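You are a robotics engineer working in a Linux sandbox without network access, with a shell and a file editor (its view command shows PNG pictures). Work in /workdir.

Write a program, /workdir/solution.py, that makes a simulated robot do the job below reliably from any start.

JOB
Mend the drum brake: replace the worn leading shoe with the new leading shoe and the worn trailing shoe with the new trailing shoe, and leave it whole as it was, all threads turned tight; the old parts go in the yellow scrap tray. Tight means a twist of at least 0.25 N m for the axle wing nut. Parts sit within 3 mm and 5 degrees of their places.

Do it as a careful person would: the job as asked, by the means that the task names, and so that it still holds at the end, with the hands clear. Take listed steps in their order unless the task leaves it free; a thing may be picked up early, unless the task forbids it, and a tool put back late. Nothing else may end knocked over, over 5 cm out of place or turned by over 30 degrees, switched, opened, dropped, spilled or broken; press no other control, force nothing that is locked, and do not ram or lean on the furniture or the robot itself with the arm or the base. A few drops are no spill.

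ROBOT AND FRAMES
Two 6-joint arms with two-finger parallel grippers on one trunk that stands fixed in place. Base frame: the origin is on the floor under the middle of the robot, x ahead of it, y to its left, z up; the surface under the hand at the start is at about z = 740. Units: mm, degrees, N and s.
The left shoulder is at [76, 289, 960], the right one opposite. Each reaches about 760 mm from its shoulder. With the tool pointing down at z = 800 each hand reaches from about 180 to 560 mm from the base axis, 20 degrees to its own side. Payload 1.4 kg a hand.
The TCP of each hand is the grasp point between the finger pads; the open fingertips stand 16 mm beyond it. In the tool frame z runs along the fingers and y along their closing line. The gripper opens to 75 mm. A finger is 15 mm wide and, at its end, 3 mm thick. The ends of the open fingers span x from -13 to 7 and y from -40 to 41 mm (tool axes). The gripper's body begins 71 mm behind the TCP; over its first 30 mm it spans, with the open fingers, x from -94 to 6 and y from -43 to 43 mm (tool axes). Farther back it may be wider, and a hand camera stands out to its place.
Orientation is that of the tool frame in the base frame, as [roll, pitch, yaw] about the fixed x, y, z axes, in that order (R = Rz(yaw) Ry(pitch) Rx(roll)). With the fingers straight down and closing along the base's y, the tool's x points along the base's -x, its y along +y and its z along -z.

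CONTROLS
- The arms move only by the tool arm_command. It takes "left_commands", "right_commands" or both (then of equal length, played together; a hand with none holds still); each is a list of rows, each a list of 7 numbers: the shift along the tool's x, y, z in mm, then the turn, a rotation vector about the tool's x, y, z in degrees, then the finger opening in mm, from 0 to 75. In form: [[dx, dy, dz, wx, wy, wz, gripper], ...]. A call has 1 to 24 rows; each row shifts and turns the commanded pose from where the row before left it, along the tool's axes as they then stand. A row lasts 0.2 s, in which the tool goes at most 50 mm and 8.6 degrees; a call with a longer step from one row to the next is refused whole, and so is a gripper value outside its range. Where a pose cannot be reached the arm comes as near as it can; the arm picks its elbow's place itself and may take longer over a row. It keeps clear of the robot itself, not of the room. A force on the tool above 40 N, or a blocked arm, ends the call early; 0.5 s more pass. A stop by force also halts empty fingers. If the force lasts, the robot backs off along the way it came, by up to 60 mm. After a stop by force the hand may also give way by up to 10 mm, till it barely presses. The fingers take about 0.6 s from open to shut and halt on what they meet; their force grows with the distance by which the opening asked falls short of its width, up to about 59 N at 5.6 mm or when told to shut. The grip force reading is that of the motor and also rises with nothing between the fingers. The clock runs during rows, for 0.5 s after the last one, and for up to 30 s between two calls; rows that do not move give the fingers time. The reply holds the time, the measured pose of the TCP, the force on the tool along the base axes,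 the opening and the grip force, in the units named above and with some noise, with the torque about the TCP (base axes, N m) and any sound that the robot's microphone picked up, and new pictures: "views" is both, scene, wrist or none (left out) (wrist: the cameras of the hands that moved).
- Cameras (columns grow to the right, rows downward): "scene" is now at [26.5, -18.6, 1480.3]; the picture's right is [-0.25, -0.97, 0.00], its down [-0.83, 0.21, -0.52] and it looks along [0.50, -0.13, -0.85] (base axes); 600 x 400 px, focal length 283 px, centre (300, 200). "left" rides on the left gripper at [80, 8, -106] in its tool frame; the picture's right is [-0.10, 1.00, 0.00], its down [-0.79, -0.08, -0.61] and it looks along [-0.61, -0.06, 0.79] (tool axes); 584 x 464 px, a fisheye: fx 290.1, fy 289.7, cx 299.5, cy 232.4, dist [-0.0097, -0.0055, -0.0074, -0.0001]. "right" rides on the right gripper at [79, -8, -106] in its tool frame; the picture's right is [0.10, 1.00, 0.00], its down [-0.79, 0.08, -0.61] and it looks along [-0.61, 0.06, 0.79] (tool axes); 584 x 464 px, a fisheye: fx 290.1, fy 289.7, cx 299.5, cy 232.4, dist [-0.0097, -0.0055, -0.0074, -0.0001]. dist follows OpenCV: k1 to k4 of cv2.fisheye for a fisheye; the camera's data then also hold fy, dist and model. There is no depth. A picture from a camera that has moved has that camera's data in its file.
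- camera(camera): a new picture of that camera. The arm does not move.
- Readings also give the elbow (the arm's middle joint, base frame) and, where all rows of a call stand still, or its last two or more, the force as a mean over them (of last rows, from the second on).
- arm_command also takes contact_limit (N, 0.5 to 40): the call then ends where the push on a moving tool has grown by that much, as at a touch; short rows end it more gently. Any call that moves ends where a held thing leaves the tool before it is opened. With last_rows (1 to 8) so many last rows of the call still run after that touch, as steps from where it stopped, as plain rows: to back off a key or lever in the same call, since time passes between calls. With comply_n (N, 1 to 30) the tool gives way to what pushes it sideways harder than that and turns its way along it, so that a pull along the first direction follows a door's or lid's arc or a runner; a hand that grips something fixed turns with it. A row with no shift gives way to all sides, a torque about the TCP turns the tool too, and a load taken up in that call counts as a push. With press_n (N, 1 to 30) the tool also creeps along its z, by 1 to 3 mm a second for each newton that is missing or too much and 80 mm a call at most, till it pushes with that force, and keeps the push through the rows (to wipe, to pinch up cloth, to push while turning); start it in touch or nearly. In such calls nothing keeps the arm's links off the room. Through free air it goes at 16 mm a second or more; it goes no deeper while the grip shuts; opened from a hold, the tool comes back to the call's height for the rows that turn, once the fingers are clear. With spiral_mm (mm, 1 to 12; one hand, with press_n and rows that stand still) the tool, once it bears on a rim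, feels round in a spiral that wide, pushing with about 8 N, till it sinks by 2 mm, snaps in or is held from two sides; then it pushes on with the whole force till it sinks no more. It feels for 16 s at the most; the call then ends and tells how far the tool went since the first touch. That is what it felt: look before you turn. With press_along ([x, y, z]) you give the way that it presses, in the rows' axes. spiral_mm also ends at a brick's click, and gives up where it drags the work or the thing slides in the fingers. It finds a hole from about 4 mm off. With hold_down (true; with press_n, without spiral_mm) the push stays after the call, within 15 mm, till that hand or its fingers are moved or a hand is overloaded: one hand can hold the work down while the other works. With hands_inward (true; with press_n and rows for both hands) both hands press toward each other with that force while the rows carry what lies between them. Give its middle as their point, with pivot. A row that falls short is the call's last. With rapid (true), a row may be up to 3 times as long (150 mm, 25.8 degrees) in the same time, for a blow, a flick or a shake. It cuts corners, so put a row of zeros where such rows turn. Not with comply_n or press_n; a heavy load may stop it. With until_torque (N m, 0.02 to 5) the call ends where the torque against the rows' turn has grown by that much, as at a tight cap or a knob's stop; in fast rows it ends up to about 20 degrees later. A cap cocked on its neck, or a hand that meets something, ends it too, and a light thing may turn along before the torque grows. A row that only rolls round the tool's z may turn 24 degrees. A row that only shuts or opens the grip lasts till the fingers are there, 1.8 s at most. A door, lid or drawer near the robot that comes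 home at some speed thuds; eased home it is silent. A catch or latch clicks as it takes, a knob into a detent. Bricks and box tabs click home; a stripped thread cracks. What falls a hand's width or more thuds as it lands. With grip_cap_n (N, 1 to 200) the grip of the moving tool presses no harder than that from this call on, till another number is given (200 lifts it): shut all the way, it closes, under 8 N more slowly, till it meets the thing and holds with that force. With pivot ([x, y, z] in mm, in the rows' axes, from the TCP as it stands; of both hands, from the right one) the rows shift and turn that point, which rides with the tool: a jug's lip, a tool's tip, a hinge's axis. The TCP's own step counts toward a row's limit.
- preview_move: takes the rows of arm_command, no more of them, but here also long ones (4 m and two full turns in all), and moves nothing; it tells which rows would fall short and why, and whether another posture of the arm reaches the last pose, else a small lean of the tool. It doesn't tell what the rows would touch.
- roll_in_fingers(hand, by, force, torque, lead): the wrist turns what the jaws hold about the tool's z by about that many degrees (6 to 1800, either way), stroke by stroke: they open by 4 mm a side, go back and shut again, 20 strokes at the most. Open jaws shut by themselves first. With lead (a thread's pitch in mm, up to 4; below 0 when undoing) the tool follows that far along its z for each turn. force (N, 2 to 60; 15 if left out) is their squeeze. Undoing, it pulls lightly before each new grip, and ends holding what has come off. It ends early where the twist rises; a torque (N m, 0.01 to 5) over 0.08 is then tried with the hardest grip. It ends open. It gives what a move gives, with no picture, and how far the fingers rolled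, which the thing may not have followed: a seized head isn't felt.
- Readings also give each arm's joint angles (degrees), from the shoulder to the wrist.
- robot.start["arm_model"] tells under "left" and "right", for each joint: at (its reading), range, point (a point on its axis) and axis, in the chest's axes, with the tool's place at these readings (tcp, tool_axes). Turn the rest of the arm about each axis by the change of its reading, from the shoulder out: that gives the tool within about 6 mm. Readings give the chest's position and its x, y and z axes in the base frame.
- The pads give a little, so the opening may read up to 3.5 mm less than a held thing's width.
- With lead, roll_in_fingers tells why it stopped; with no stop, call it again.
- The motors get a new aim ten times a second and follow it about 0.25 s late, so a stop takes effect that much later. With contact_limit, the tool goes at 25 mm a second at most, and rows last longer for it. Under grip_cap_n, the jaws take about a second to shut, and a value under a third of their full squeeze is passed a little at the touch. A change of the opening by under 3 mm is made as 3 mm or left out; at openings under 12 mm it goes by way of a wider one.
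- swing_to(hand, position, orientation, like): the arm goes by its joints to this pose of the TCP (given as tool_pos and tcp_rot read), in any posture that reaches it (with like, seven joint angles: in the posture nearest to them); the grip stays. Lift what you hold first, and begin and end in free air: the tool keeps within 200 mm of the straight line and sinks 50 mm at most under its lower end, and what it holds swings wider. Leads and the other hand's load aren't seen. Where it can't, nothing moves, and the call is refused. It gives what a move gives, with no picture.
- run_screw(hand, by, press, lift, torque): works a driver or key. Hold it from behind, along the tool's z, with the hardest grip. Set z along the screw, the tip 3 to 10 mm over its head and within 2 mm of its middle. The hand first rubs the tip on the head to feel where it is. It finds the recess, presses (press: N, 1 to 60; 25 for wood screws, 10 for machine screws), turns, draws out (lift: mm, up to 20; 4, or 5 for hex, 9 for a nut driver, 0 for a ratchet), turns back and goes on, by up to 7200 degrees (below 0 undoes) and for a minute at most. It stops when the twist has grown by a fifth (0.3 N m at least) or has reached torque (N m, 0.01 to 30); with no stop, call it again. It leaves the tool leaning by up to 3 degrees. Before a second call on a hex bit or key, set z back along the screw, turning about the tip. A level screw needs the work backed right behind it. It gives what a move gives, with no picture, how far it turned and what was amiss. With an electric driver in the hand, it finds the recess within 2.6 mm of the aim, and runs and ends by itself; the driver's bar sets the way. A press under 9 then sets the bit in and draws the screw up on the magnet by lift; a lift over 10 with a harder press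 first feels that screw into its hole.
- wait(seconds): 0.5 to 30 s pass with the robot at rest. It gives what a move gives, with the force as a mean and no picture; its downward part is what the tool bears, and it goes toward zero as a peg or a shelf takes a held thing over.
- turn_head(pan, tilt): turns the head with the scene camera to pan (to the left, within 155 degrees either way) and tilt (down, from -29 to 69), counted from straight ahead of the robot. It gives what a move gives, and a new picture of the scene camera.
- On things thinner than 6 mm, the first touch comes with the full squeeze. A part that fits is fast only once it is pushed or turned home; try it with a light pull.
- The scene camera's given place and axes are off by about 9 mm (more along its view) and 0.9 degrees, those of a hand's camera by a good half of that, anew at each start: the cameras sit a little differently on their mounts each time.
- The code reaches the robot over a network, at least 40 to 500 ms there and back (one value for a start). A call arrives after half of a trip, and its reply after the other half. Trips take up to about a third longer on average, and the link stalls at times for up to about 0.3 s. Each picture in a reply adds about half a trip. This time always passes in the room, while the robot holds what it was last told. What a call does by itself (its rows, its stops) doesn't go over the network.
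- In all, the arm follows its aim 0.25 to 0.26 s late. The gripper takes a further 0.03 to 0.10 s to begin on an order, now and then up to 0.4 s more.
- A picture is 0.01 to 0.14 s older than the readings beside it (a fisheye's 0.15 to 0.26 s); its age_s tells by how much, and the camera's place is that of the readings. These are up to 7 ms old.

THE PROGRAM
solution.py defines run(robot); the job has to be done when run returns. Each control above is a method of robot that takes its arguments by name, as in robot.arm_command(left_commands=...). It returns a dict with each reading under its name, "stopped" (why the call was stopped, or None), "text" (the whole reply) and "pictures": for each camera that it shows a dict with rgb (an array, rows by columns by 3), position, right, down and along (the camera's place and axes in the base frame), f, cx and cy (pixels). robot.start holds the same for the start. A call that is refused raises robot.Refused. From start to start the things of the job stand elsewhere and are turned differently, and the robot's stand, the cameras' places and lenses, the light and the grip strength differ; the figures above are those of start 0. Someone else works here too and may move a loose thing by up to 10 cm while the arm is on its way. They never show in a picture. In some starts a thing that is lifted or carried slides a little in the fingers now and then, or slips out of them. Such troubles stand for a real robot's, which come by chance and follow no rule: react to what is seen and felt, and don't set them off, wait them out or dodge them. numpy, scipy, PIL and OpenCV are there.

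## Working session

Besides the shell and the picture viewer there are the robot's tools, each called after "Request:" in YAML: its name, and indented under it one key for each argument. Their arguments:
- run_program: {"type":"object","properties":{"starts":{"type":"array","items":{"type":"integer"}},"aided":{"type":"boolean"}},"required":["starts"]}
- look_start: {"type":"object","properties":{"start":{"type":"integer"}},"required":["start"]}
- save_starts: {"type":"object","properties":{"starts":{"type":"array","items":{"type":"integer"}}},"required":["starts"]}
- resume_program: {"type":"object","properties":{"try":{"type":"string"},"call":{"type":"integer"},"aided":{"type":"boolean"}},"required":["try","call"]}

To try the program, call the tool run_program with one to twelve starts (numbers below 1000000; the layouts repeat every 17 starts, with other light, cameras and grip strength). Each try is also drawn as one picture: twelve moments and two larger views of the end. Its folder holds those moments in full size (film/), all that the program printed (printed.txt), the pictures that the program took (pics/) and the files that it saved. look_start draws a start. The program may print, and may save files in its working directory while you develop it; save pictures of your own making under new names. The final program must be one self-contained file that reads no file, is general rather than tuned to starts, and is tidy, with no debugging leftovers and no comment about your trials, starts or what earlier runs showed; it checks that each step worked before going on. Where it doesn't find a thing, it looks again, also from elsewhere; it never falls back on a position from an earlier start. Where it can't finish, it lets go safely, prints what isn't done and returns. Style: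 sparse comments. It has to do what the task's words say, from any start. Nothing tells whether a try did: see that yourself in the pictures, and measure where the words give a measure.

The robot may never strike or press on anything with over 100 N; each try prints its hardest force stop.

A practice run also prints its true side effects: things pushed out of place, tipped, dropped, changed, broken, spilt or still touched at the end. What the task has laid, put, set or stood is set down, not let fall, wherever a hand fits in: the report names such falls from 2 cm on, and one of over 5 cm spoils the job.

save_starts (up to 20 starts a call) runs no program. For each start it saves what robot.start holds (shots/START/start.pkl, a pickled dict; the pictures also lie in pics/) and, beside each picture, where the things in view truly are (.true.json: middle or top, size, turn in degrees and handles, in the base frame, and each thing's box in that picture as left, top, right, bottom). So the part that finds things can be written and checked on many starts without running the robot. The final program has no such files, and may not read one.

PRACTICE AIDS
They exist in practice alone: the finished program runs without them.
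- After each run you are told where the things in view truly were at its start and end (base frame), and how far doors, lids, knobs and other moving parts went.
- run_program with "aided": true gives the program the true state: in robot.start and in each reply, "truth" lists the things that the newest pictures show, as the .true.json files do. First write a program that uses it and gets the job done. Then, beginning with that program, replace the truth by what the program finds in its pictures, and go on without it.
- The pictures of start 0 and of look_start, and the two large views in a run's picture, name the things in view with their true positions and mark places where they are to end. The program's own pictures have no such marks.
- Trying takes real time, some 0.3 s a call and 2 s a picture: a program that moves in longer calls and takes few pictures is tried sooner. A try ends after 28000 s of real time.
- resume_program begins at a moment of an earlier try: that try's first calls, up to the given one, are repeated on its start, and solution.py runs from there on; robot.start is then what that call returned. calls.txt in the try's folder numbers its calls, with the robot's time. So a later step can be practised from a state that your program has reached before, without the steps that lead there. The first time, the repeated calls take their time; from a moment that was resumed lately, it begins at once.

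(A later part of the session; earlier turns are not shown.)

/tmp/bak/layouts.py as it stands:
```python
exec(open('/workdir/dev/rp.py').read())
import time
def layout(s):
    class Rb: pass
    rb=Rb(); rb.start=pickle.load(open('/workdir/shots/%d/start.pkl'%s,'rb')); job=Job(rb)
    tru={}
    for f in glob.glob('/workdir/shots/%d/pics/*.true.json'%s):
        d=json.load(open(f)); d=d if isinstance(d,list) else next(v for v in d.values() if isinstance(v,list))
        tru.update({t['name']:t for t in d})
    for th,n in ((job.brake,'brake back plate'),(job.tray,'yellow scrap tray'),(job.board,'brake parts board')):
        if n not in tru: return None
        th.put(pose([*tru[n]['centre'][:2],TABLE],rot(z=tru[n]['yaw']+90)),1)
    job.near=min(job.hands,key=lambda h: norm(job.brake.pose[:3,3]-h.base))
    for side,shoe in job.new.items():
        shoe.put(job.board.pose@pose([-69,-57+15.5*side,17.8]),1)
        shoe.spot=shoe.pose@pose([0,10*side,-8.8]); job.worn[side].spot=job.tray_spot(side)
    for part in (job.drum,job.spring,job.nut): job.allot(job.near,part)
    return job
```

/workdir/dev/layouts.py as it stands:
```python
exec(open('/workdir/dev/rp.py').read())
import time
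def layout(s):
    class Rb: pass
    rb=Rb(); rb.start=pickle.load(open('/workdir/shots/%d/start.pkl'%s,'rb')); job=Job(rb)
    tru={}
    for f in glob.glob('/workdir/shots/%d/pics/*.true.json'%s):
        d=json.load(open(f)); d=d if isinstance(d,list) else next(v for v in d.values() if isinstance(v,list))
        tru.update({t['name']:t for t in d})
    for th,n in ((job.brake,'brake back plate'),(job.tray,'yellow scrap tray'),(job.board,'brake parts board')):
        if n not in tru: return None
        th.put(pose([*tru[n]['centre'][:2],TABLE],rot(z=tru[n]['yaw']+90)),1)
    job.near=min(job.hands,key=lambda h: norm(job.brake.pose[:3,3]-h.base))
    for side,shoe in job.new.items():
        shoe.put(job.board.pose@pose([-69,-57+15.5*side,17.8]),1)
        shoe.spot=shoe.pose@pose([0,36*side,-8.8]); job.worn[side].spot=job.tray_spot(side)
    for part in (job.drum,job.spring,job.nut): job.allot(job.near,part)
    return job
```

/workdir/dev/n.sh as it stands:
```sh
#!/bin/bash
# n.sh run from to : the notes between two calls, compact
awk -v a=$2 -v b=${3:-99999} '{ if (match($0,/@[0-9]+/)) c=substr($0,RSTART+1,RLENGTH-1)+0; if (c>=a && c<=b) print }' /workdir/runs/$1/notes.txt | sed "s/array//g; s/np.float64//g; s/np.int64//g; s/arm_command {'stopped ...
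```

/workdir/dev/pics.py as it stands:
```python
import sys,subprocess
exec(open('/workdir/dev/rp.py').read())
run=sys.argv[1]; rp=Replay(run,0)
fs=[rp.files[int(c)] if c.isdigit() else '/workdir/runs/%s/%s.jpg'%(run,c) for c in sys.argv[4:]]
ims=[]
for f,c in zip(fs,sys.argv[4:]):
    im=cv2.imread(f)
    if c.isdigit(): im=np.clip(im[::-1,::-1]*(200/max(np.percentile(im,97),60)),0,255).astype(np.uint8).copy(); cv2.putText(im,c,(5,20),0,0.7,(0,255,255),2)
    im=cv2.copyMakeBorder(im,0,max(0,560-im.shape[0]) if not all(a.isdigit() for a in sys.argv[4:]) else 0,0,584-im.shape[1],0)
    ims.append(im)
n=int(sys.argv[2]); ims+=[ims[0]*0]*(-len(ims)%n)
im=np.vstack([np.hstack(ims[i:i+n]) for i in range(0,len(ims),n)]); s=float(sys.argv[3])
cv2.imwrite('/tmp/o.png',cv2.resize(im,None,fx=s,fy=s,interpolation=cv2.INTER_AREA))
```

```bash
cd /workdir && W=220 dev/n.sh 035_start311 334; echo; W=220 dev/n.sh 035_start315 421; echo;  W=220 dev/n.sh 035_start320 566; W=200 dev/n.sh 035_start320 176 187
```

```text
 INJECT new leading shoe-in [493.7 50.8 167.4] @334
 MISHAP injected @335
 63 l MISS brake sup 0.51 d [-0.7 0.4 -0.1 0.4 0.5 -0.1] at [494.2 56.1 -0. ] [-0.1 -0. 4.3] @341
 64 l meas new leading shoe sup 0.23 d [-2.2 -3.4 3.2 -9.8 -0.7 7.2] @341
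 seat None @341
 fits [(0.84, 0.82, [491, 86, 804.], 0), (0.91, 0.53, [434, 39, 715.], 98), (0.49, 0.46, [496, 61, 773.], 87)] @344
 fits [(0.85, 0.76, [492, 87, 802.], 1), (0.69, 0.33, [421, 51, 762.], 113), (0.46, 0.38, [505, 91, 737.], 10), (0.4, 0.33, [436, 52, 794.], 93), (0.35, 0.32, [424, 55, 846.], 176)] @347
 fits [(0.88, 0.83, [491, 87, 802.], 0), (0.97, 0.56, [433, 32, 710.], 97), (0.43, 0.41, [493, 98, 772.], 92), (0.45, 0.25, [468, 59, 783.], 77), (0.34, 0.32, [458, 56, 744.], 86)] @350
 fits [(0.87, 0.8, [491, 87, 805.], 0), (0.54, 0.48, [759, -237, 748.], 2), (0.47, 0.35, [489, 68, 808.], 90), (0.37, 0.35, [556, 90, 768.], 90), (0.36, 0.28, [552, 42, 742.], 7)] @353
 fits [(0.87, 0.83, [491, 86, 805.], 1), (0.43, 0.41, [487, 46, 756.], 85), (0.41, 0.35, [517, 52, 757.], 92), (0.42, 0.32, [784, -71, 764.], 91), (0.37, 0.33, [537, 64, 768.], 88)] @356
 fits [(0.74, 0.71, [484, 344, 755.], 179), (0.47, 0.38, [480, 86, 761.], 89), (0.83, 0.0, [541, 216, 774.], 87), (0.38, 0.37, [455, 64, 762.], 88)] @359
 fits [(0.72, 0.67, [483, 344, 757.], 178), (0.35, 0.31, [498, 358, 775.], 89)] @363
 fits [(0.62, 0.51, [546, -268, 748.], 1), (0.52, 0.48, [541, 71, 771.], 93), (0.51, 0.37, [458, 33, 753.], 66), (0.38, 0.33, [478, 59, 755.], 177), (0.33, 0.3, [478, 4, 742.], 2)] @366
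 fits [(0.59, 0.48, [537, -258, 762.], 2)] @370
 truth new leading shoe [489.0, 95.0, 803.0] yaw -86.0 tilt 0 [794.0, 812.0]
FAILED 5 fit the new leading shoe Trouble('the new leading shoe was not found') @370
 truth brake back plate [492.0, 64.0, 798.0] yaw -85.0 tilt 0 [740.0, 856.0]
 truth new leading shoe [489.0, 95.0, 803.0] yaw -86.0 tilt 0 [794.0, 812.0]
 truth new trailing shoe [479.0, 349.0, 758.0] yaw 90.0 tilt 180 [749.0, 767.0]
 truth brake drum [319.0, 56.0, 770.0] yaw -100.0 tilt 0 [740.0, 800.0]
 truth axle wing nut [348.0, 271.0, 749.0] yaw -94.0 tilt 90 [734.0, 765.0]
 truth yellow scrap tray [536.0, -204.0, 757.0] yaw -78.0 tilt 0 [740.0, 775.0]
 truth brake parts board [549.0, 362.0, 749.0] yaw -90.0 tilt 0 [740.0, 759.0]
 truth drum brake leaflet [794.0, -55.0, 873.0] yaw -80.0 tilt 0 [740.0, 1005.0]
 truth red horseshoe spring [345.0, 184.0, 742.0] yaw -112.0 tilt 12 [732.0, 752.0]
 truth worn leading shoe [542.0, -248.0, 753.0] yaw -78.0 tilt 0 [744.0, 762.0]
 truth worn trailing shoe [489.0, 90.0, 785.0] yaw 95.0 tilt 180 [776.0, 794.0]

 INJECT spring-in [519.5 8.1 58.8] @421
 MISHAP injected @422
 94 l MISS brake sup 0.48 d [1.5 1.5 -0.5 0.4 -0.4 0.1] at [522.1 9.3 -0. ] [-0. -0. 2.2] @428
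 95 l meas spring sup 0.76 d [-0.6 -5.6 4.6 3.4 2.6 6.7] @428
 seat [-0.6 -5.6 54.2 3.4 2.6 6.7] @428
 fits [(0.89, 0.73, [528, 1, 784.], 4), (0.55, 0.13, [537, 32, 753.], 12), (0.34, 0.22, [502, 44, 846.], 15), (0.34, 0.18, [466, 35, 832.], 14), (0.35, 0.13, [478, 13, 844.], 15)] @431
 fits [(0.87, 0.74, [529, -1, 783.], 1), (0.5, 0.11, [534, 32, 756.], 12), (0.32, 0.01, [507, 4, 765.], 163)] @435
 96 l see spring sup 0.79 d [-8.5 8.7 14.3 -1. -0.6 -0. ] at [528.7 -3.3 31.5] [-0.2 -0.4 8.1] @435
 97 l MISS brake sup 0.39 d [0.5 -1.6 -2.9 -0.7 -0.1 0.3] at [522.4 9.2 -0.1] [-0. -0. 2.2] @438
 98 l meas new leading shoe sup 0.88 d [-1.2 -6.3 -9.7 0.6 1.3 11.3] @438
 seat [-1.2 -6.3 35.3 0.6 1.3 11.3] @438
 fits [(0.87, 0.83, [523, 37, 772.], 180), (0.78, 0.71, [533, -32, 761.], 2), (0.81, 0.45, [462, 3, 716.], 105), (0.42, 0.35, [477, 24, 808.], 5), (0.36, 0.29, [473, -1, 761.], 93)] @441
 fits [(0.86, 0.79, [523, 37, 771.], 179), (0.82, 0.71, [529, -25, 770.], 0), (0.41, 0.37, [527, 0, 765.], 2), (0.45, 0.32, [510, 50, 769.], 104), (0.35, 0.29, [557, 48, 775.], 94)] @445
 99 l see new leading shoe sup 0.93 d [-5.5 -3.6 -9.8 -0.3 0.2 -0.2] at [525. 9.8 21.3] [-179.9 0.8 -1.2] @445
 100 l MISS brake sup 0.35 d [-8.6 4.9 -5.9 0.6 1.4 0.5] at [522.6 9. -0.1] [-0. -0. 2.2] @448
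 101 l meas new trailing shoe sup 0.43 d [-0.7 2.5 -11.4 2.7 3.8 6.5] @448
 seat None @448
 fits [(0.84, 0.8, [525, 38, 762.], 1), (0.84, 0.73, [531, -25, 760.], 179), (0.47, 0.39, [527, 17, 793.], 175), (0.45, 0.41, [712, -39, 758.], 86), (0.42, 0.35, [605, 23, 867.], 92)] @451
 fits [(0.84, 0.8, [524, 38, 763.], 1), (0.84, 0.74, [531, -25, 760.], 179), (0.5, 0.42, [528, 9, 789.], 3), (0.41, 0.37, [505, 33, 797.], 89), (0.4, 0.38, [491, 40, 788.], 178)] @455
 102 l see new trailing shoe sup 0.93 d [11.6 -7.5 -21.1 -0.5 -0.2 0.1] at [522. 13. 41.5] [0.4 -0.2 -0.8] @455
 truth red horseshoe spring [519.0, 4.0, 785.0] yaw -81.0 tilt 0 [779.0, 791.0]
FAILED 8 refit the spring Trouble('the spring cannot be picked up') @455
 truth brake back plate [514.0, 13.0, 798.0] yaw -88.0 tilt 0 [740.0, 856.0]
 truth new leading shoe [519.0, -21.0, 785.0] yaw -76.0 tilt 0 [776.0, 794.0]
 truth new trailing shoe [513.0, 41.0, 785.0] yaw 89.0 tilt 180 [776.0, 794.0]
 truth brake drum [341.0, 13.0, 770.0] yaw -101.0 tilt 0 [740.0, 800.0]
 truth axle wing nut [332.0, 231.0, 752.0] yaw 2.0 tilt 0 [740.0, 764.0]
 truth brake parts board [545.0, 292.0, 749.0] yaw -90.0 tilt 0 [740.0, 759.0]
 truth yellow scrap tray [542.0, -283.0, 757.0] yaw -66.0 tilt 0 [740.0, 775.0]
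 truth drum brake leaflet [816.0, 68.0, 873.0] yaw -92.0 tilt 0 [740.0, 1005.0]
 truth red horseshoe spring [519.0, 4.0, 785.0] yaw -81.0 tilt 0 [779.0, 791.0]
 truth worn leading shoe [556.0, -322.0, 753.0] yaw -66.0 tilt 0 [744.0, 762.0]
 truth worn trailing shoe [541.0, -250.0, 753.0] yaw 135.0 tilt 180 [744.0, 762.0]

 130 l see brake sup 0.68 d [-0.1 -0.7 1. 0. -0.1 -0.1] at [469.2 23.6 -0.2] [-0.1 0.2 0.6] @566
 131 l meas spring sup 0.77 d [-0.5 -0.6 1.4 -0.4 -0.4 0.1] @566
 seat [-0.5 -0.6 51. -0.4 -0.4 0.1] @566
STEP 9 refit the drum @566 t 1169
 132 l see drum sup 0.95 d [-1.4 0.2 1.6 -0.2 0. 0.1] at [295.8 -45.2 0.4] [-0.2 0.4 -21.3] @569
 133 l see drum sup 0.94 d [-0.1 -1. -1.1 -0.1 -0. 0. ] at [295.8 -45.2 0.4] [-0.2 0.4 -21.3] @574
 134 l held drum sup 0.97 d [-0.1 -0.5 -0.5 0. -0.2 -0.1] at [297.4 -48.1 19.5] [-0.5 -0.1 -21.4] @580
 slide [-0.3 0. -0.7 0.1 0.1 0.1] @580
 135 l held drum sup 0.90 d [0. -0.2 -0. -0.1 -0.2 0. ] at [472.1 19.3 134.9] [-0.9 -1. 0.6] @583
 136 l see brake sup 0.84 d [0. 0.5 1.1 0.4 0.1 0.1] at [469.3 23.6 -0.2] [-0.1 0.2 0.7] @583
 137 l held drum sup 0.93 d [0.1 -0. -0. -0. 0. -0. ] at [469.2 22.4 120.4] [-0.4 0.2 0.5] @586
 138 l see brake sup 0.90 d [0.4 0.9 0.2 0.1 -0. 0.1] at [469.3 23.7 -0.2] [-0.1 0.2 0.6] @586
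 slide [-0.3 0.2 -0.8 0.1 0.3 0.1] @586
 139 l held drum sup 0.96 d [0. 0. -0. 0.1 0. 0. ] at [469.7 23.9 108.1] [0. 0.3 0.6] @592
 140 l see brake sup 0.94 d [0.5 0.1 0.2 -0. -0. 0. ] at [469.4 23.7 -0.2] [-0.1 0.2 0.6] @592
 height [-2.4 1.6 62. ] 0.66 @596
 height [-2.4 1.6 62. ] 0.66 @596
 141 l held drum sup 0.96 d [0.3 -0.2 0.2 -0.3 -0.3 0.1] at [468.1 24.2 34. ] [-0.2 0.2 0.7] @601
 142 l see brake sup 0.86 d [-1.2 -0. -2.5 0.1 -0.1 -0. ] at [469.3 23.7 -0.2] [-0.1 0.2 0.6] @601
 height [-0.2 0.6 -0.3] 0.23 @601
 143 l see brake sup 0.92 d [1. 0.8 1.1 -0.3 -0.2 0.1] at [469.3 23.7 -0.2] [-0.1 0.2 0.6] @606
 144 l meas drum sup 0.95 d [-0.3 0.3 0.3 -0. 0. -0. ] @606
 seat [-0.3 0.3 37.3 -0. 0. -0. ] @606
STEP 10 put on the nut @606 t 1230
FAILED 10 put on the nut Trouble('the nut cannot be picked up') @606
 truth brake back plate [485.0, 27.0, 798.0] yaw -90.0 tilt 0 [740.0, 856.0]
 truth new leading shoe [485.0, 0.0, 785.0] yaw -88.0 tilt 0 [776.0, 794.0]
 truth new trailing shoe [485.0, 53.0, 785.0] yaw 90.0 tilt 180 [776.0, 794.0]
 truth brake drum [485.0, 27.0, 807.0] yaw -90.0 tilt 0 [777.0, 837.0]
 truth axle wing nut [361.0, 213.0, 748.0] yaw -18.0 tilt 126 [734.0, 763.0]
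 truth yellow scrap tray [444.0, -267.0, 757.0] yaw -120.0 tilt 0 [740.0, 775.0]
 truth brake parts board [545.0, 292.0, 749.0] yaw -90.0 tilt 0 [740.0, 759.0]
 truth drum brake leaflet [824.0, 61.0, 873.0] yaw -91.0 tilt 0 [740.0, 1005.0]
 truth red horseshoe spring [489.0, 26.0, 785.0] yaw -90.0 tilt 0 [780.0, 791.0]
 truth worn leading shoe [423.0, -299.0, 753.0] yaw -119.0 tilt 0 [744.0, 762.0]
 truth worn trailing shoe [464.0, -227.0, 753.0] yaw 64.0 tilt 180 [744.0, 762.0]
 INJECT nut-out [338.6 188. 24.2] @176
 MISHAP injected @177
 fits [(0.83, 0.67, [348, 215, 741.], 129), (0.67, 0.55, [517, 199, 742.], 66), (0.53, 0.41, [450, 206, 732.], 75), (0.5, 0.43, [403, 97, 752.], 88), (0.52, 0.34, [483, 281, 760.], 68)] @183
 fits [(0.79, 0.7, [348, 215, 740.], 128)] @187
 30 l see nut sup 0.81 d [3.4 7.6 5.7 0.8 -0. 0.2] at [342.2 203.9 13. ] [-126.2 19.5 -13.9] @187
 truth axle wing nut [361.0, 213.0, 748.0] yaw -18.0 tilt 126 [734.0, 763.0]
STEP 2 take off the drum @187 t 385
```

```bash
cd /workdir && W=220 dev/n.sh 035_start313 255; echo; W=220 dev/n.sh 035_start316 404 474
```

```text
 INJECT spring-out [495.8 -100.7 157.9] @255
 MISHAP injected @256
 45 r see brake sup 0.75 d [-1.2 -0.3 -0.1 -0.1 0.4 0.1] at [511.4 -90.1 0. ] [-0. 0. -12.5] @262
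 46 r meas spring sup 0.77 d [0.1 -0. 1.2 2.9 0.4 1.5] @262
 seat [0.1 -0. 50.8 2.9 0.4 1.5] @262
 47 r see brake sup 0.73 d [0.1 -0. -0.2 0. 0.1 0. ] at [511.4 -90.1 0. ] [-0. 0. -12.5] @265
 48 r meas spring sup 0.75 d [0.1 -0.1 0.9 3.8 -0.5 1.2] @265
 seat [0.1 -0.1 50.5 3.8 -0.5 1.2] @265
 49 r see brake sup 0.75 d [-0.2 -0.5 0.1 -0. 0. 0. ] at [511.4 -90.1 0. ] [-0. 0. -12.5] @268
 50 r meas worn leading shoe sup 0.79 d [0.4 0.4 -0.7 0.8 -0.4 0.1] @268
 seat [0.4 0.4 44.3 0.8 -0.4 0.1] @268
 51 r see brake sup 0.78 d [0.1 1.9 0.2 0.1 -0.1 0.1] at [511.3 -90. 0. ] [-0. 0. -12.6] @271
 52 r meas worn trailing shoe sup 0.80 d [0.5 0.5 -1.3 0.5 -1.8 0.1] @271
 seat [0.5 0.5 43.7 0.5 -1.8 0.1] @271
 truth red horseshoe spring [514.0, -92.0, 785.0] yaw -103.0 tilt 0 [780.0, 791.0]
 53 r see brake sup 0.74 d [1.2 -2.3 -0.5 0. -0.1 -0.2] at [511.3 -90.1 0. ] [0. 0.1 -12.5] @274
 54 r see brake sup 0.61 d [-0.8 0.2 0.5 -0.2 0. 0. ] at [511.2 -90. 0. ] [0. 0.1 -12.5] @278
 fits [(0.72, 0.72, [510, -90, 768.], 2), (0.29, 0.24, [469, 127, 765.], 6)] @286
 55 r see brake sup 0.71 d [0.1 -0.2 -0.3 0.9 0.4 -0.3] at [510.2 -91.7 -0. ] [0.2 0.1 -12.3] @286
 MISHAP the grip on the spring is wrong @286
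 56 r see brake sup 0.68 d [0.7 0.4 1.4 0.3 0. 0. ] at [510.4 -91.8 -0. ] [0.2 0. -12.4] @292
 57 r meas spring sup 0.79 d [0.2 -0.2 1.4 0.7 -0.1 0.8] @292
 seat [0.2 -0.2 51. 0.7 -0.1 0.8] @292
 58 r see brake sup 0.70 d [-1. 0.9 -0.7 0.1 0.1 0.1] at [510.5 -91.8 -0. ] [0.2 0. -12.6] @295
 59 r meas worn leading shoe sup 0.82 d [0.5 0. -1.5 -0.4 -0.6 1.7] @295
 seat [0.5 0. 43.5 -0.4 -0.6 1.7] @295
 60 r see brake sup 0.71 d [0.3 1.2 1.2 0. -0.1 0.1] at [510.4 -91.6 -0. ] [0.3 0. -12.6] @298
 61 r meas worn trailing shoe sup 0.84 d [0.7 1.3 -2.4 -0.2 -1.9 -0.3] @298
 seat [0.7 1.3 42.6 -0.2 -1.9 -0.3] @298
 62 r see brake sup 0.66 d [0.7 -2.4 -0.8 -0.1 0.1 -0.2] at [510.2 -91.6 -0. ] [0.3 0.1 -12.5] @301
 63 r MISS brake sup 0.51 d [-0.6 1.3 0.5 -0.1 0.2 -0. ] at [510.2 -91.6 -0. ] [0.3 0.1 -12.5] @305
 fits [(0.74, 0.73, [510, -92, 766.], 1), (0.29, 0.21, [466, 122, 765.], 7)] @308
 64 r see brake sup 0.75 d [0.1 -0.1 -1.6 0.3 0.3 -0.1] at [510.2 -92.5 -0.1] [0.1 0. -12.5] @308
 MISHAP the spring was not where it had been @308
 65 r see brake sup 0.73 d [-0.6 1.3 1.6 0.2 0. -0. ] at [510.2 -92.3 -0.1] [0.1 0. -12.3] @314
 66 r meas spring sup 0.78 d [-0. -0.3 1.8 1.2 0.2 1.5] @314
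 seat [-0. -0.3 51.4 1.2 0.2 1.5] @314
 fits [(0.74, 0.5, [512, -95, 788.], 2), (0.33, 0.22, [487, -85, 833.], 19), (0.35, 0.15, [540, -123, 794.], 166), (0.39, 0.04, [501, -136, 786.], 12)] @317
 fits [(0.7, 0.51, [513, -92, 795.], 177), (0.35, 0.05, [512, -128, 769.], 177)] @321
 67 r see spring sup 0.72 d [-1.8 2. -4.5 0.2 0.3 0. ] at [510.8 -90.5 46.4] [-178.5 19.1 -5. ] @321
 68 r see brake sup 0.73 d [0.1 -0.4 -4.7 -0. -0.1 0.1] at [510.9 -92.2 -0.4] [0.1 0. -12.3] @324
 69 r meas worn leading shoe sup 0.81 d [0.5 0. -1.5 -0.4 -0.4 1.7] @324
 seat [0.5 0. 43.5 -0.4 -0.4 1.7] @324
 70 r see brake sup 0.70 d [0.4 1.5 1.1 -0. -0.2 0. ] at [510.9 -92. -0.3] [0.2 0. -12.4] @327
 71 r meas worn trailing shoe sup 0.83 d [0.4 0.9 -1.6 0. -1.4 -0.1] @327
 seat [0.4 0.9 43.4 0. -1.4 -0.1] @327
 stray 3 6 175 34 -12 58 to 180 @327
 72 r see brake sup 0.61 d [0.1 -0.6 -0.1 -0.4 0.3 -0.1] at [511. -92. -0.3] [0.2 0.1 -12.6] @333
 73 r MISS spring sup 0.57 d [-0.7 2. -1. -1.9 -2.1 0.1] at [511.9 -89.8 48.6] [-177.3 19.2 -6.9] @333
 fits [(0.74, 0.62, [512, -95, 796.], 179), (0.31, 0.21, [511, -82, 832.], 20), (0.36, 0.11, [543, -123, 791.], 176), (0.39, 0.04, [501, -137, 786.], 12)] @336
 fits [(0.75, 0.53, [514, -94, 787.], 2)] @340
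 74 r see spring sup 0.68 d [-6.3 -6. 18.2 2.9 -0.1 1.1] at [514.9 -91.1 29.7] [4.2 -2.4 -11.1] @340
 MISHAP the spring was not where it had been @340
 75 r MISS brake sup 0.39 d [0.6 -3.8 -9.3 -0.6 -0.2 -0.1] at [512. -91.4 -0.5] [0.2 0.1 -12.6] @346
 76 r meas worn leading shoe sup 0.63 d [-0.4 -1.5 -9.9 -0.1 -3.4 2.8] @346
 seat [-0.4 -1.5 35.1 -0.1 -3.4 2.8] @346
 fits [(0.74, 0.66, [508, -118, 763.], 0), (0.68, 0.52, [520, -64, 762.], 177), (0.4, 0.37, [480, -122, 759.], 91), (0.36, 0.3, [453, -112, 811.], 92), (0.34, 0.27, [590, -91, 860.], 93)] @349
 fits [(0.79, 0.73, [507, -116, 765.], 1), (0.7, 0.61, [517, -64, 766.], 178), (0.54, 0.43, [531, -108, 767.], 179), (0.52, 0.34, [489, -99, 760.], 174)] @353
 77 r see worn leading shoe sup 0.80 d [-1.4 -1.2 3.9 -0. -0.1 -0. ] at [512.8 -89.9 21.1] [-0.3 -0.6 -11. ] @353
 78 r MISS brake sup 0.32 d [-0.4 -4.7 -5.1 -0.1 -0.4 -0.3] at [512.1 -91.4 -0.5] [0.2 0.1 -12.6] @356
 79 r meas worn trailing shoe sup 0.48 d [-1. -1.4 -8.3 -0.6 1.6 2.5] @356
 seat None @356
 fits [(0.8, 0.75, [509, -118, 760.], 179), (0.63, 0.46, [520, -62, 753.], 175), (0.54, 0.48, [485, -91, 778.], 167), (0.58, 0.4, [534, -114, 754.], 178), (0.54, 0.31, [457, -97, 761.], 102)] @359
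 fits [(0.78, 0.73, [508, -118, 761.], 180), (0.68, 0.6, [519, -64, 760.], 2), (0.49, 0.37, [488, -83, 781.], 175), (0.42, 0.41, [526, -95, 781.], 178), (0.5, 0.33, [464, -108, 796.], 83)] @363
 80 r see worn trailing shoe sup 0.78 d [8.1 -6.2 21.2 0. -0.5 -0.2] at [510.4 -93.2 42. ] [-179. 16.5 0.7] @363
FAILED 3 take out the spring Trouble('the spring cannot be picked up') @363
 truth brake back plate [512.0, -91.0, 798.0] yaw -103.0 tilt 0 [740.0, 856.0]
 truth new leading shoe [482.0, 114.0, 758.0] yaw -89.0 tilt 0 [749.0, 767.0]
 truth new trailing shoe [480.0, 196.0, 758.0] yaw 91.0 tilt 180 [749.0, 767.0]
 truth brake drum [340.0, -51.0, 770.0] yaw -87.0 tilt 0 [740.0, 800.0]
 truth axle wing nut [355.0, -271.0, 752.0] yaw 4.0 tilt 0 [740.0, 764.0]
 truth yellow scrap tray [485.0, -317.0, 757.0] yaw -90.0 tilt 0 [740.0, 775.0]
 truth brake parts board [550.0, 211.0, 749.0] yaw -89.0 tilt 0 [740.0, 759.0]
 truth drum brake leaflet [815.0, -73.0, 873.0] yaw -90.0 tilt 0 [740.0, 1005.0]
 truth red horseshoe spring [515.0, -93.0, 785.0] yaw -102.0 tilt 0 [780.0, 791.0]
 truth worn leading shoe [506.0, -118.0, 785.0] yaw -101.0 tilt 0 [776.0, 794.0]
 truth worn trailing shoe [517.0, -66.0, 785.0] yaw 77.0 tilt 180 [776.0, 794.0]

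 INJECT spring-in [470.4 77.9 161.6] @404
 MISHAP injected @405
 93 l see brake sup 0.80 d [-0.1 1. 0.2 0.2 0.1 -0.1] at [499.8 58.2 0.2] [0. 0.1 3.4] @411
 94 l meas spring sup 0.04 d [0.2 0. 0.6 0.1 -0.3 -2.2] @411
 seat None @411
 fits [(0.35, 0.25, [441, 20, 788.], 13), (0.38, 0.22, [435, 83, 833.], 7), (0.32, 0.03, [469, 19, 843.], 11)] @414
 fits [(0.88, 0.91, [369, 125, 743.], 13), (0.51, 0.25, [440, 68, 864.], 24), (0.35, 0.28, [517, 124, 785.], 1), (0.33, 0.21, [429, 83, 777.], 2), (0.49, 0.04, [387, 88, 752.], 15)] @417
 fits [(0.88, 0.87, [374, 125, 742.], 170), (0.4, 0.02, [351, 163, 735.], 3), (0.33, 0.0, [335, 126, 746.], 166)] @421
 95 l see spring sup 0.87 d [1.6 1.3 3.3 1. -2.1 -0.2] at [370.1 123.7 3.3] [170.9 37.4 -17.8] @421
 96 l see brake sup 0.86 d [-0.6 -1.3 3.4 -0.2 0.1 -0. ] at [499.9 58.4 0.2] [0. 0.1 3.4] @424
 97 l meas new leading shoe sup 0.84 d [0.6 -0.4 -0.7 -0.5 -0.9 -0.3] @424
 seat [0.6 -0.4 44.3 -0.5 -0.9 -0.3] @424
 98 l see brake sup 0.88 d [0.2 1.1 -0.4 0.2 -0.1 -0. ] at [499.9 58.6 0.2] [0. 0.1 3.3] @427
 99 l meas new trailing shoe sup 0.91 d [0.2 -0.2 -0.3 -0.4 -0.5 0.2] @427
 seat [0.2 -0.2 44.7 -0.4 -0.5 0.2] @427
 truth red horseshoe spring [372.0, 133.0, 742.0] yaw -66.0 tilt 12 [732.0, 752.0]
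 stray 14 -1.5 167 3 25 75 to 180 @427
 100 l see spring sup 0.82 d [-0.4 -1.8 -0.3 0.4 -0.2 0.1] at [369.7 125.4 2.3] [171.6 37.3 -19. ] @430
 101 l see spring sup 0.75 d [0.3 0. -1.4 0.1 -0.2 -0. ] at [369.7 125.4 2.6] [171.7 37.3 -19.2] @433
 fits [(0.9, 0.9, [365, 167, 740.], 11), (0.42, 0.06, [404, 181, 745.], 11), (0.42, 0.05, [320, 153, 763.], 171)] @446
 fits [(0.93, 0.89, [364, 169, 748.], 174), (0.39, 0.04, [322, 154, 755.], 165)] @450
 102 l see spring sup 0.95 d [0.4 -0.6 -2.2 0.4 -2. 0.4] at [365.4 165.7 2.3] [100.3 142.8 -10. ] @450
 MISHAP the grip on the spring is wrong @450
 103 l see brake sup 0.83 d [-0.6 -2.3 -2.8 -0.4 0.2 -0.1] at [500.1 58.3 0.1] [0. 0.1 3.3] @456
 104 l meas new leading shoe sup 0.83 d [0.6 -0.5 -0.5 0.1 -0.6 -0.4] @456
 seat [0.6 -0.5 44.5 0.1 -0.6 -0.4] @456
 105 l see brake sup 0.88 d [0.2 1. -0.7 0.2 -0.1 0.1] at [500.1 58.4 0.1] [0. 0.1 3.2] @459
 106 l meas new trailing shoe sup 0.91 d [0.1 -0.2 -0.2 -0.3 -0.7 0.3] @459
 seat [0.1 -0.2 44.8 -0.3 -0.7 0.3] @459
 stray 25 6 172 3 -70 75 to 180 @459
 107 l see spring sup 0.85 d [-0.8 -1.1 -0.6 0.1 -0.3 0. ] at [365.4 166.4 3.3] [100.3 142.8 -9.1] @462
 108 l see spring sup 0.85 d [-0.3 -0.1 -0.5 0. -0.4 0.2] at [365.4 166.3 3.5] [100.2 142.4 -9.5] @465
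 109 l held spring sup 0.89 d [-0.3 -0.8 -0.3 -1.2 -3.1 1.5] at [364.6 165.7 30.4] [100.2 138.4 -10.4] @472
 MISHAP the spring did not lie right @472
 110 l held spring sup 0.87 d [-0. -0. -0.2 -0.3 -1. -0. ] at [364.6 165.7 30.6] [99.5 137.7 -10.8] @474
 truth red horseshoe spring [366.0, 175.0, 769.0] yaw 19.0 tilt 12 [759.0, 778.0]
 MISHAP the spring cannot be laid down @474
```

```bash
cd /workdir && W=170 dev/n.sh 035_start313 0 255 | grep -v "^ fits" | head -70; python3 dev/pics.py 035_start313 3 1 ov045 ov054 ov063 ov041 ov042 ov043
```

```text
STEP 0 find the things @0 t 0
 cal right 0.82 [87.1 -8.6 -103.3] @6
 1 r see brake sup 0.82 d [10.4 1.7 -3.5 -0.9 -0.4 0.8] at [509.1 -90.4 -0. ] [-0. 0. -12.3] @6
 cal right 0.86 [86.8 -8.8 -104. ] @9
 2 r see tray sup 0.88 d [0.4 6.3 1.2 -0.1 0.2 0.3] at [482.2 -315.8 0.1] [-0. 0. -0.1] @9
 cal left 0.96 [80.6 6.5 -105.7] @13
 3 l see brake sup 0.80 d [-8.9 0.6 -4.8 -1.8 2.6 0.9] at [512. -90.8 -0.1] [-0. 0. -12.7] @13
 cal left 0.97 [80.5 7. -105.5] @16
 4 l see board sup 1.00 d [20.8 8.3 -0.5 0.2 0.6 -0.4] at [547.4 212.9 0. ] [0. 0.1 1. ] @16
 5 l see new leading shoe sup 0.88 d [0.7 -0.4 -1.9 0.1 0.1 -0. ] at [479.6 139. 18.7] [0.2 -0.7 1.3] @23
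 6 l see new trailing shoe sup 0.95 d [0. -0. -0. -0. 0. -0.] at [479.9 170.3 17.8] [-0.1 -0.4 1.1] @30
STEP 1 take off the nut @30 t 67
 7 r see brake sup 0.95 d [-0.2 1.2 -0.3 0. 0.3 -0.2] at [510.1 -91. -0.1] [-0.1 -0. -12.7] @34
 8 r see brake sup 0.95 d [-0. 0.6 0.2 0. -0. -0. ] at [510.2 -90.9 -0.1] [-0. -0. -12.7] @37
 9 r see brake sup 0.94 d [0. -0. 0. -0. -0. -0.] at [510.2 -90.9 -0.1] [-0. -0. -12.7] @39
 10 r meas nut sup 0.69 d [-0. -0.1 0.1 -0.3 0.2 90.6] @39
 11 r see brake sup 0.71 d [-1.8 1.7 0.4 0.5 0.4 -0.1] at [511.1 -90.3 -0.1] [-0. -0. -12.7] @45
 12 r meas nut sup 0.76 d [0. -0.1 -0.5 0.4 0.1 -0.9] @45
 13 r see brake sup 0.69 d [0.2 -0.4 -0.1 0.1 0.1 -0.2] at [511.1 -90.3 -0.1] [-0. -0. -12.7] @51
 14 r meas nut sup 0.64 d [-0.1 0.1 0. -0.1 -0.3 0.3] @51
 15 r see brake sup 0.72 d [-0.2 0.5 0.1 0.1 0. 0.1] at [511.1 -90.3 -0.1] [-0. -0. -12.7] @65
 16 r meas nut sup 0.71 d [0.2 0. 0.3 0.3 0.3 -3. ] @65
 17 r see brake sup 0.70 d [0.2 -0.9 0.1 -0.2 -0. -0. ] at [511.1 -90.3 -0.1] [-0. -0. -12.7] @79
 18 r meas nut sup 0.65 d [-0. 0. -0.4 -0.1 -0.3 1. ] @79
 19 r see brake sup 0.72 d [-0.5 0.8 -0.1 0.1 -0. 0.1] at [511.1 -90.3 -0.1] [-0. -0. -12.7] @93
 20 r meas nut sup 0.75 d [-0.1 0.1 0.4 -0.2 -0.3 -1.8] @93
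 21 r see brake sup 0.69 d [0.3 0. -0.1 -0. 0. 0.1] at [511.1 -90.3 -0.1] [-0. -0. -12.7] @107
 22 r meas nut sup 0.73 d [-0. 0.2 0.1 0.2 -0. 1.7] @107
 23 r see brake sup 0.73 d [0. -0. 0.2 0.1 0. 0. ] at [511.1 -90.3 -0.1] [-0. -0. -12.7] @122
 24 r meas nut sup 0.68 d [0. -0. 0.1 -0.2 0.1 -2.3] @122
 25 r see brake sup 0.74 d [0.5 -0.9 -0.1 -0.1 0. -0.2] at [511.1 -90.3 -0.1] [-0. -0. -12.7] @137
 26 r meas nut sup 0.70 d [0. 0.1 -0.2 -0.1 -0. 0.7] @137
 27 r see brake sup 0.71 d [-0.4 0.5 -0.1 0.1 0. 0.1] at [511.1 -90.3 -0.1] [-0. -0. -12.7] @153
 28 r meas nut sup 0.69 d [-0.1 0. 0.1 -0.1 -0.1 -2. ] @153
 pull 0.8 @157
 pull 9.78 @167
 29 r held nut sup 0.69 d [0.4 -1.2 -1.8 -0.4 -1.5 1.2] at [507.9 -91.2 126.7] [-2.3 -0.5 -108.1] @170
 place 0 [353. -270. 752.1] 21 5 @170
 !! call 171 arm_command {'heard': 'thud'}
 INJECT nut-out [369.7 -250.6 148.8] @171
 MISHAP injected @172
 30 r see nut sup 0.94 d [-3.1 -0. -8.7 -0. -1.1 -0. ] at [411. -201.2 0.1] [2.6 -0.4 -156.3] @182
 truth axle wing nut [410.0, -200.0, 752.0] yaw 23.0 tilt 0 [740.0, 764.0]
 stray 31 6 2 2 -66 59.5 to 0 @182
 31 r see nut sup 0.74 d [4.1 1.9 0.3 -0. -1.5 0.1] at [410.1 -200.6 0.1] [1.4 0.7 -156. ] @185
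 32 r see nut sup 0.74 d [0.5 0.6 4.3 -0.3 -0.7 0. ] at [410.2 -201.2 0.2] [0.4 -0. -156. ] @188
 33 r held nut sup 0.68 d [-1.8 -0.8 1.2 0.8 -0.3 1.5] at [411.3 -199.9 28.2] [-0. -1.2 -154.5] @196
 MISHAP the nut did not lie right @196
 34 r held nut sup 0.69 d [-0. -0.5 0.7 -0.1 0.3 0.6] at [411.1 -199.4 29. ] [0.4 -0.9 -153.9] @198
 place 0 [353. -270. 752.1] 1 -86 @198
 35 r held nut sup 0.80 d [-0.3 -0.4 0. -0.7 0.9 -1.4] at [353.7 -271.6 21.6] [1.4 0.6 -175.7] @202
 36 r see nut sup 0.67 d [-0.4 1.1 1.4 -0.4 0.2 -0.3] at [353.1 -270.4 0.1] [0.2 0.6 -174.4] @208
 truth axle wing nut [355.0, -271.0, 752.0] yaw 4.0 tilt 0 [740.0, 764.0]
STEP 2 take off the drum @208 t 425
 37 r see brake sup 0.96 d [-2.2 1. 2.7 -0.1 0.4 0.4] at [511.6 -89.8 0. ] [-0.1 0. -12.4] @211
 38 r see brake sup 0.95 d [0.2 0.2 -0. 0. -0.1 -0. ] at [511.6 -89.8 0. ] [-0. 0. -12.4] @214
 39 r held drum sup 0.66 d [0.3 0.2 0.1 -0.1 -0.1 -0. ] at [512.5 -89.3 124.6] [-0.1 -0.2 -12.5] @224
 place 0 [339. -50. 768.2] 20 42 @224
 40 r held drum sup 0.93 d [-0.1 -0.1 -0.6 -0.2 0.1 -4.9] at [340.2 -50. 19.7] [-0.3 -0.1 -0.7] @230
 41 r see drum sup 0.93 d [1.6 0.2 0.1 0.1 0.1 -0.4] at [339.8 -49.9 0. ] [0.1 0.2 3.8] @236
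STEP 3 take out the spring @236 t 472
 42 r see brake sup 0.74 d [1.8 -3.1 0.2 -0.1 -0. -0.3] at [511.4 -90.3 0. ] [-0.1 0. -12.4] @239
 43 r see brake sup 0.70 d [-0.8 1.4 0.2 0. -0. 0.1] at [511.4 -90.2 0. ] [-0. 0. -12.4] @244
 44 r held spring sup 0.62 d [-1.1 -0.7 -0.1 0. 1.2 -0. ] at [510.8 -90.6 70.8] [0.2 1.1 -12.2] @254
 place 13 [344.9 -179.2 742. ] 9 23 @254
 INJECT spring-out [495.8 -100.7 157.9] @255
```

View /tmp/o.png

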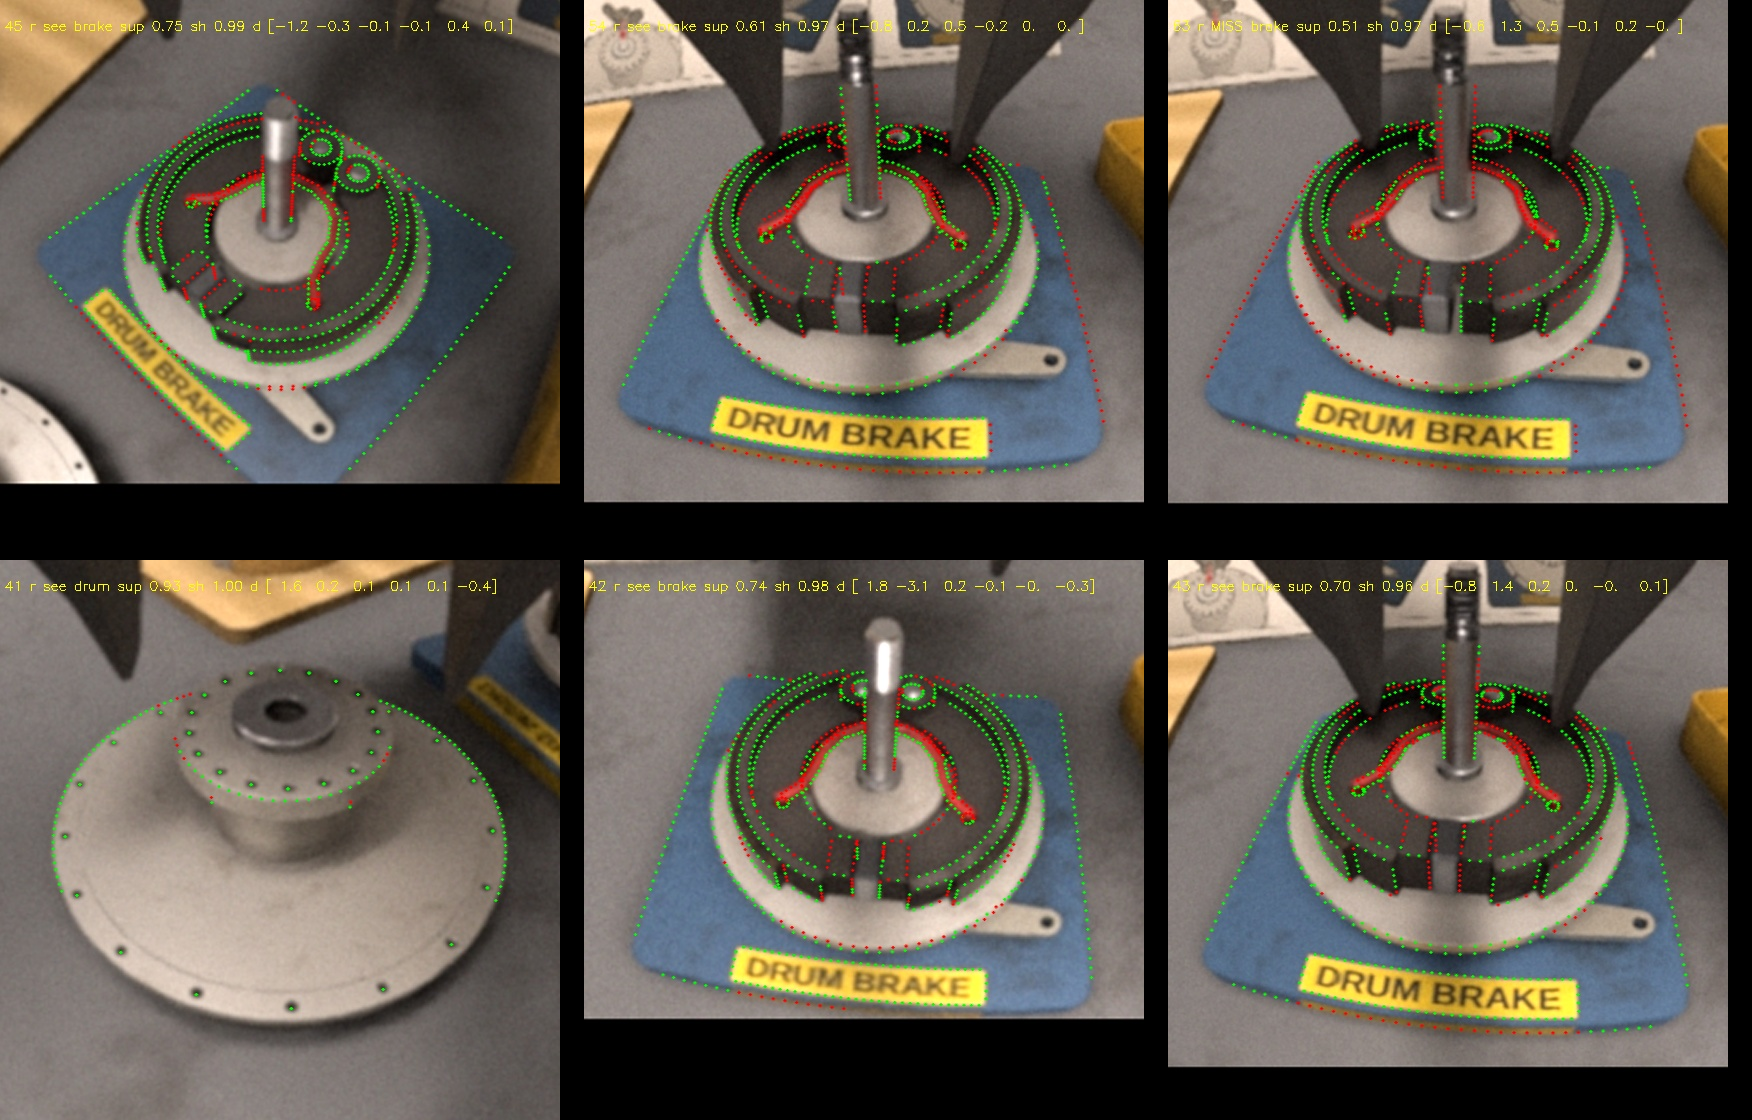

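```bash
cd /workdir && cp -r src dev/src_035 && cat dev/bench.py && sed -n 1,40p dev/plan_test.py
```

```text
"""bench.py name half : search benchmark on stored pictures"""
exec(open('/workdir/dev/rp.py').read())
TRUE={'nut':'axle wing nut','spring':'red horseshoe spring','drum':'brake drum'}
def cases(name,per=3):
    rng=np.random.default_rng(0); out=[]
    for run in sorted(r for r in os.listdir('/workdir/runs') if 30<=int(r[:3])<=32 and glob.glob('/workdir/runs/%s/st01_*'%r)):
        rp=Replay(run,0); sts=sorted((int(f[:-4].split('_')[-1]),int(f.split('/st')[-1][:2])) for f in glob.glob('/workdir/runs/%s/st[0-9]*'%run)); mine=[]
        for c,f in rp.files.items():
            _,n,k,r=rp.L[c]
            if n!='camera' or c<sts[0][0]: continue
            t=next((t for t in r.get('truth',[]) if t['name']==TRUE.get(name,name)),None)
            if not t or t['foot_top_z'][0]>755: continue
            d=json.load(open(f[:-4]+'.json')); v=np.array(t['centre'])-d['position']
            if not 170<norm(v)<340 or v@d['along']/norm(v)<0.77: continue
            if v@d['down']/norm(v)>0.05 and abs(v@d['right'])/norm(v)<0.55: continue
            mine.append((run,max(k for a,k in sts if a<=c),c,k['camera'],t['centre'],t['tilt'],round(norm(v))))
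        odd=[m for m in mine if 30<m[5]<150]; rng.shuffle(mine); rng.shuffle(odd)
        out+=sorted(set(map(lambda m:(*m[:4],tuple(m[4]),*m[5:]),mine[:per]+odd[:4]+[m for m in mine if run=='032_start313'])))
    return out
def note(*a):
    if a[0]=='fits': FITS.extend(a[1])
def one(name,case,draw=False):
    global FITS
    run,k,c,side,centre,tilt,dist=case
    job=restore(run,k); rp=ROBOT[0]; part=next(p for p in job.parts if p.name==name); hand=getattr(job,side)
    part.put(pose(centre),30); job.dress(); hand.note(rp.L[c-1][3]); pic=Picture(loadpic(rp.files[c])); hand.snap=lambda *a: pic
    FITS=[]; t=time.time(); rng=np.random.default_rng(c)
    r=job.seek(hand,part,[(np.r_[centre[:2]+rng.uniform(-60,60,2),TABLE],150)])
    ray=unit(np.array(centre)-hand.camera[:3,3]); good=lambda p: norm(unit(p-hand.camera[:3,3])-ray)<0.09
    tr_=[f for f in FITS if good(f[2])][:1]; fa=[f for f in FITS if not good(f[2])][:1]
    ok=bool(r) and good(part.shape.middle(r[0]))
    print('%s %d t%d d%d'%(run[-3:],c,tilt,dist),'OK ' if ok else 'BAD','true',[(f[0],f[1],f[3],round(f[2][2]-centre[2])) for f in tr_],'false',[(f[0],f[1]) for f in fa],'%.0fs'%(time.time()-t),flush=True)
    if not ok or (fa and tr_ and fa[0][0]+fa[0][1]>tr_[0][0]+tr_[0][1]-0.15):
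        for i,T in enumerate(r[:2]): cv2.imwrite('/tmp/rp/b_%s_%d_%d.png'%(run[-3:],c,i),overlay(pic,part.shape,inv(hand.camera)@T,hand.blockers(),'%s %d'%(run[-3:],c)))
    return ok,tr_,fa,job,hand,part,pic,r
if __name__=='__main__':
    name=sys.argv[1]; C=cases(name,int(sys.argv[3]) if len(sys.argv)>3 else 1)[int(sys.argv[2])::2]
    R=[one(name,c)[:3] for c in C]
    print('ok',sum(r[0] for r in R),'of',len(R),'true',np.mean([r[1][0][:2] for r in R if r[1]],0)*100,'false',np.mean([r[2][0][:2] for r in R if r[2]],0)*100)
exec(open('/workdir/dev/layouts.py').read())
from collections import Counter
def note(*a): pass
def std(job,hand,part):
    az=job.azimuth(hand,job.brake)
    if part is job.nut:
        yaw=180*(abs(job.azimuth(hand,part))>90); home=pose([0,0,NUT_Z+THREAD],rot(z=az+30-yaw))
        return job.choose(hand,partial(job.nut_grasp,yaw),job.brake.pose@raised(home,25)),45
    if part is job.drum: return job.choose(hand,lambda l:pinch([0,0,43],az,l,4.6),job.brake.pose@raised(part.home,85)),75
    if part is job.spring: return job.choose(hand,lambda l:pinch([HOLE[0],0,-2.8],0,l,4),job.brake.pose@raised(part.home,25)),75
    side=1 if 'trailing' in part.name else -1; yaw=0.7*az
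    return job.choose(hand,lambda l:pinch([*polar(47.9,yaw+90*side),1.5],yaw,l,5.5),job.brake.pose@raised(part.home,28)),21
def chain(job,hand,part):
    out=[]
    for n in range(5):
        g,o=std(job,hand,part)
        if job.fits(hand,part,part.pose@g,o,3*(n==0)): return out+['ok']
        grips=job.grips_on(part,part.pose)
        r=None
        for margin in (6,3,0,-1.5):
            good=[g for g,_ in grips if job.promising(hand,part,*g,margin)]
            r=next(job.plan(hand,part,good,4),None) if good else None
            if r: break
        if not good: return out+['NOGRIP']
        if margin<6: out.append(margin)
        if r is None: return out+['NOPLAN']
        (g,o),place=r
        rest=min(part.rests,key=lambda R:tilt_of(place@inv(R))); t=tilt_of(place@inv(rest))
        if t>3 or True:
            if t>20: rest=min(part.rests[:part.right],key=lambda R:tilt_of(place@inv(R))); t=tilt_of(place@inv(rest))
            M=place@inv(rest); ax=np.cross(M[:3,2],[0,0,1]); R=rot(*unit(ax)*t)@M[:3,:3]
            mid=part.shape.middle(place); z=TABLE+(9 if norm(mid[:2]-job.board.pose[:2,3])<150 and 'new' in part.name else 0)
            if 'worn' in part.name and (abs(apply(inv(job.tray.pose),mid)[:2])<(70,90)).all(): z=TABLE+4
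            T=pose([0,0,z],R)@rest; T=shifted(T,[*(mid-part.shape.middle(T))[:2],0])
        out.append('l%d/h%d>r%d/t%d'%(180-tilt_of(part.pose@g),heading(part.pose@g),[i for i,R in enumerate(part.rests) if R is rest][0],t))
        part.put(T,1)
        if 'worn' in part.name and job.in_tray(part): return out+['ok']
    return out+['LOOP']
def scene(s,name):
    job=layout(s); stage={'nut':1,'drum':2,'spring':3}.get(name,3)
```

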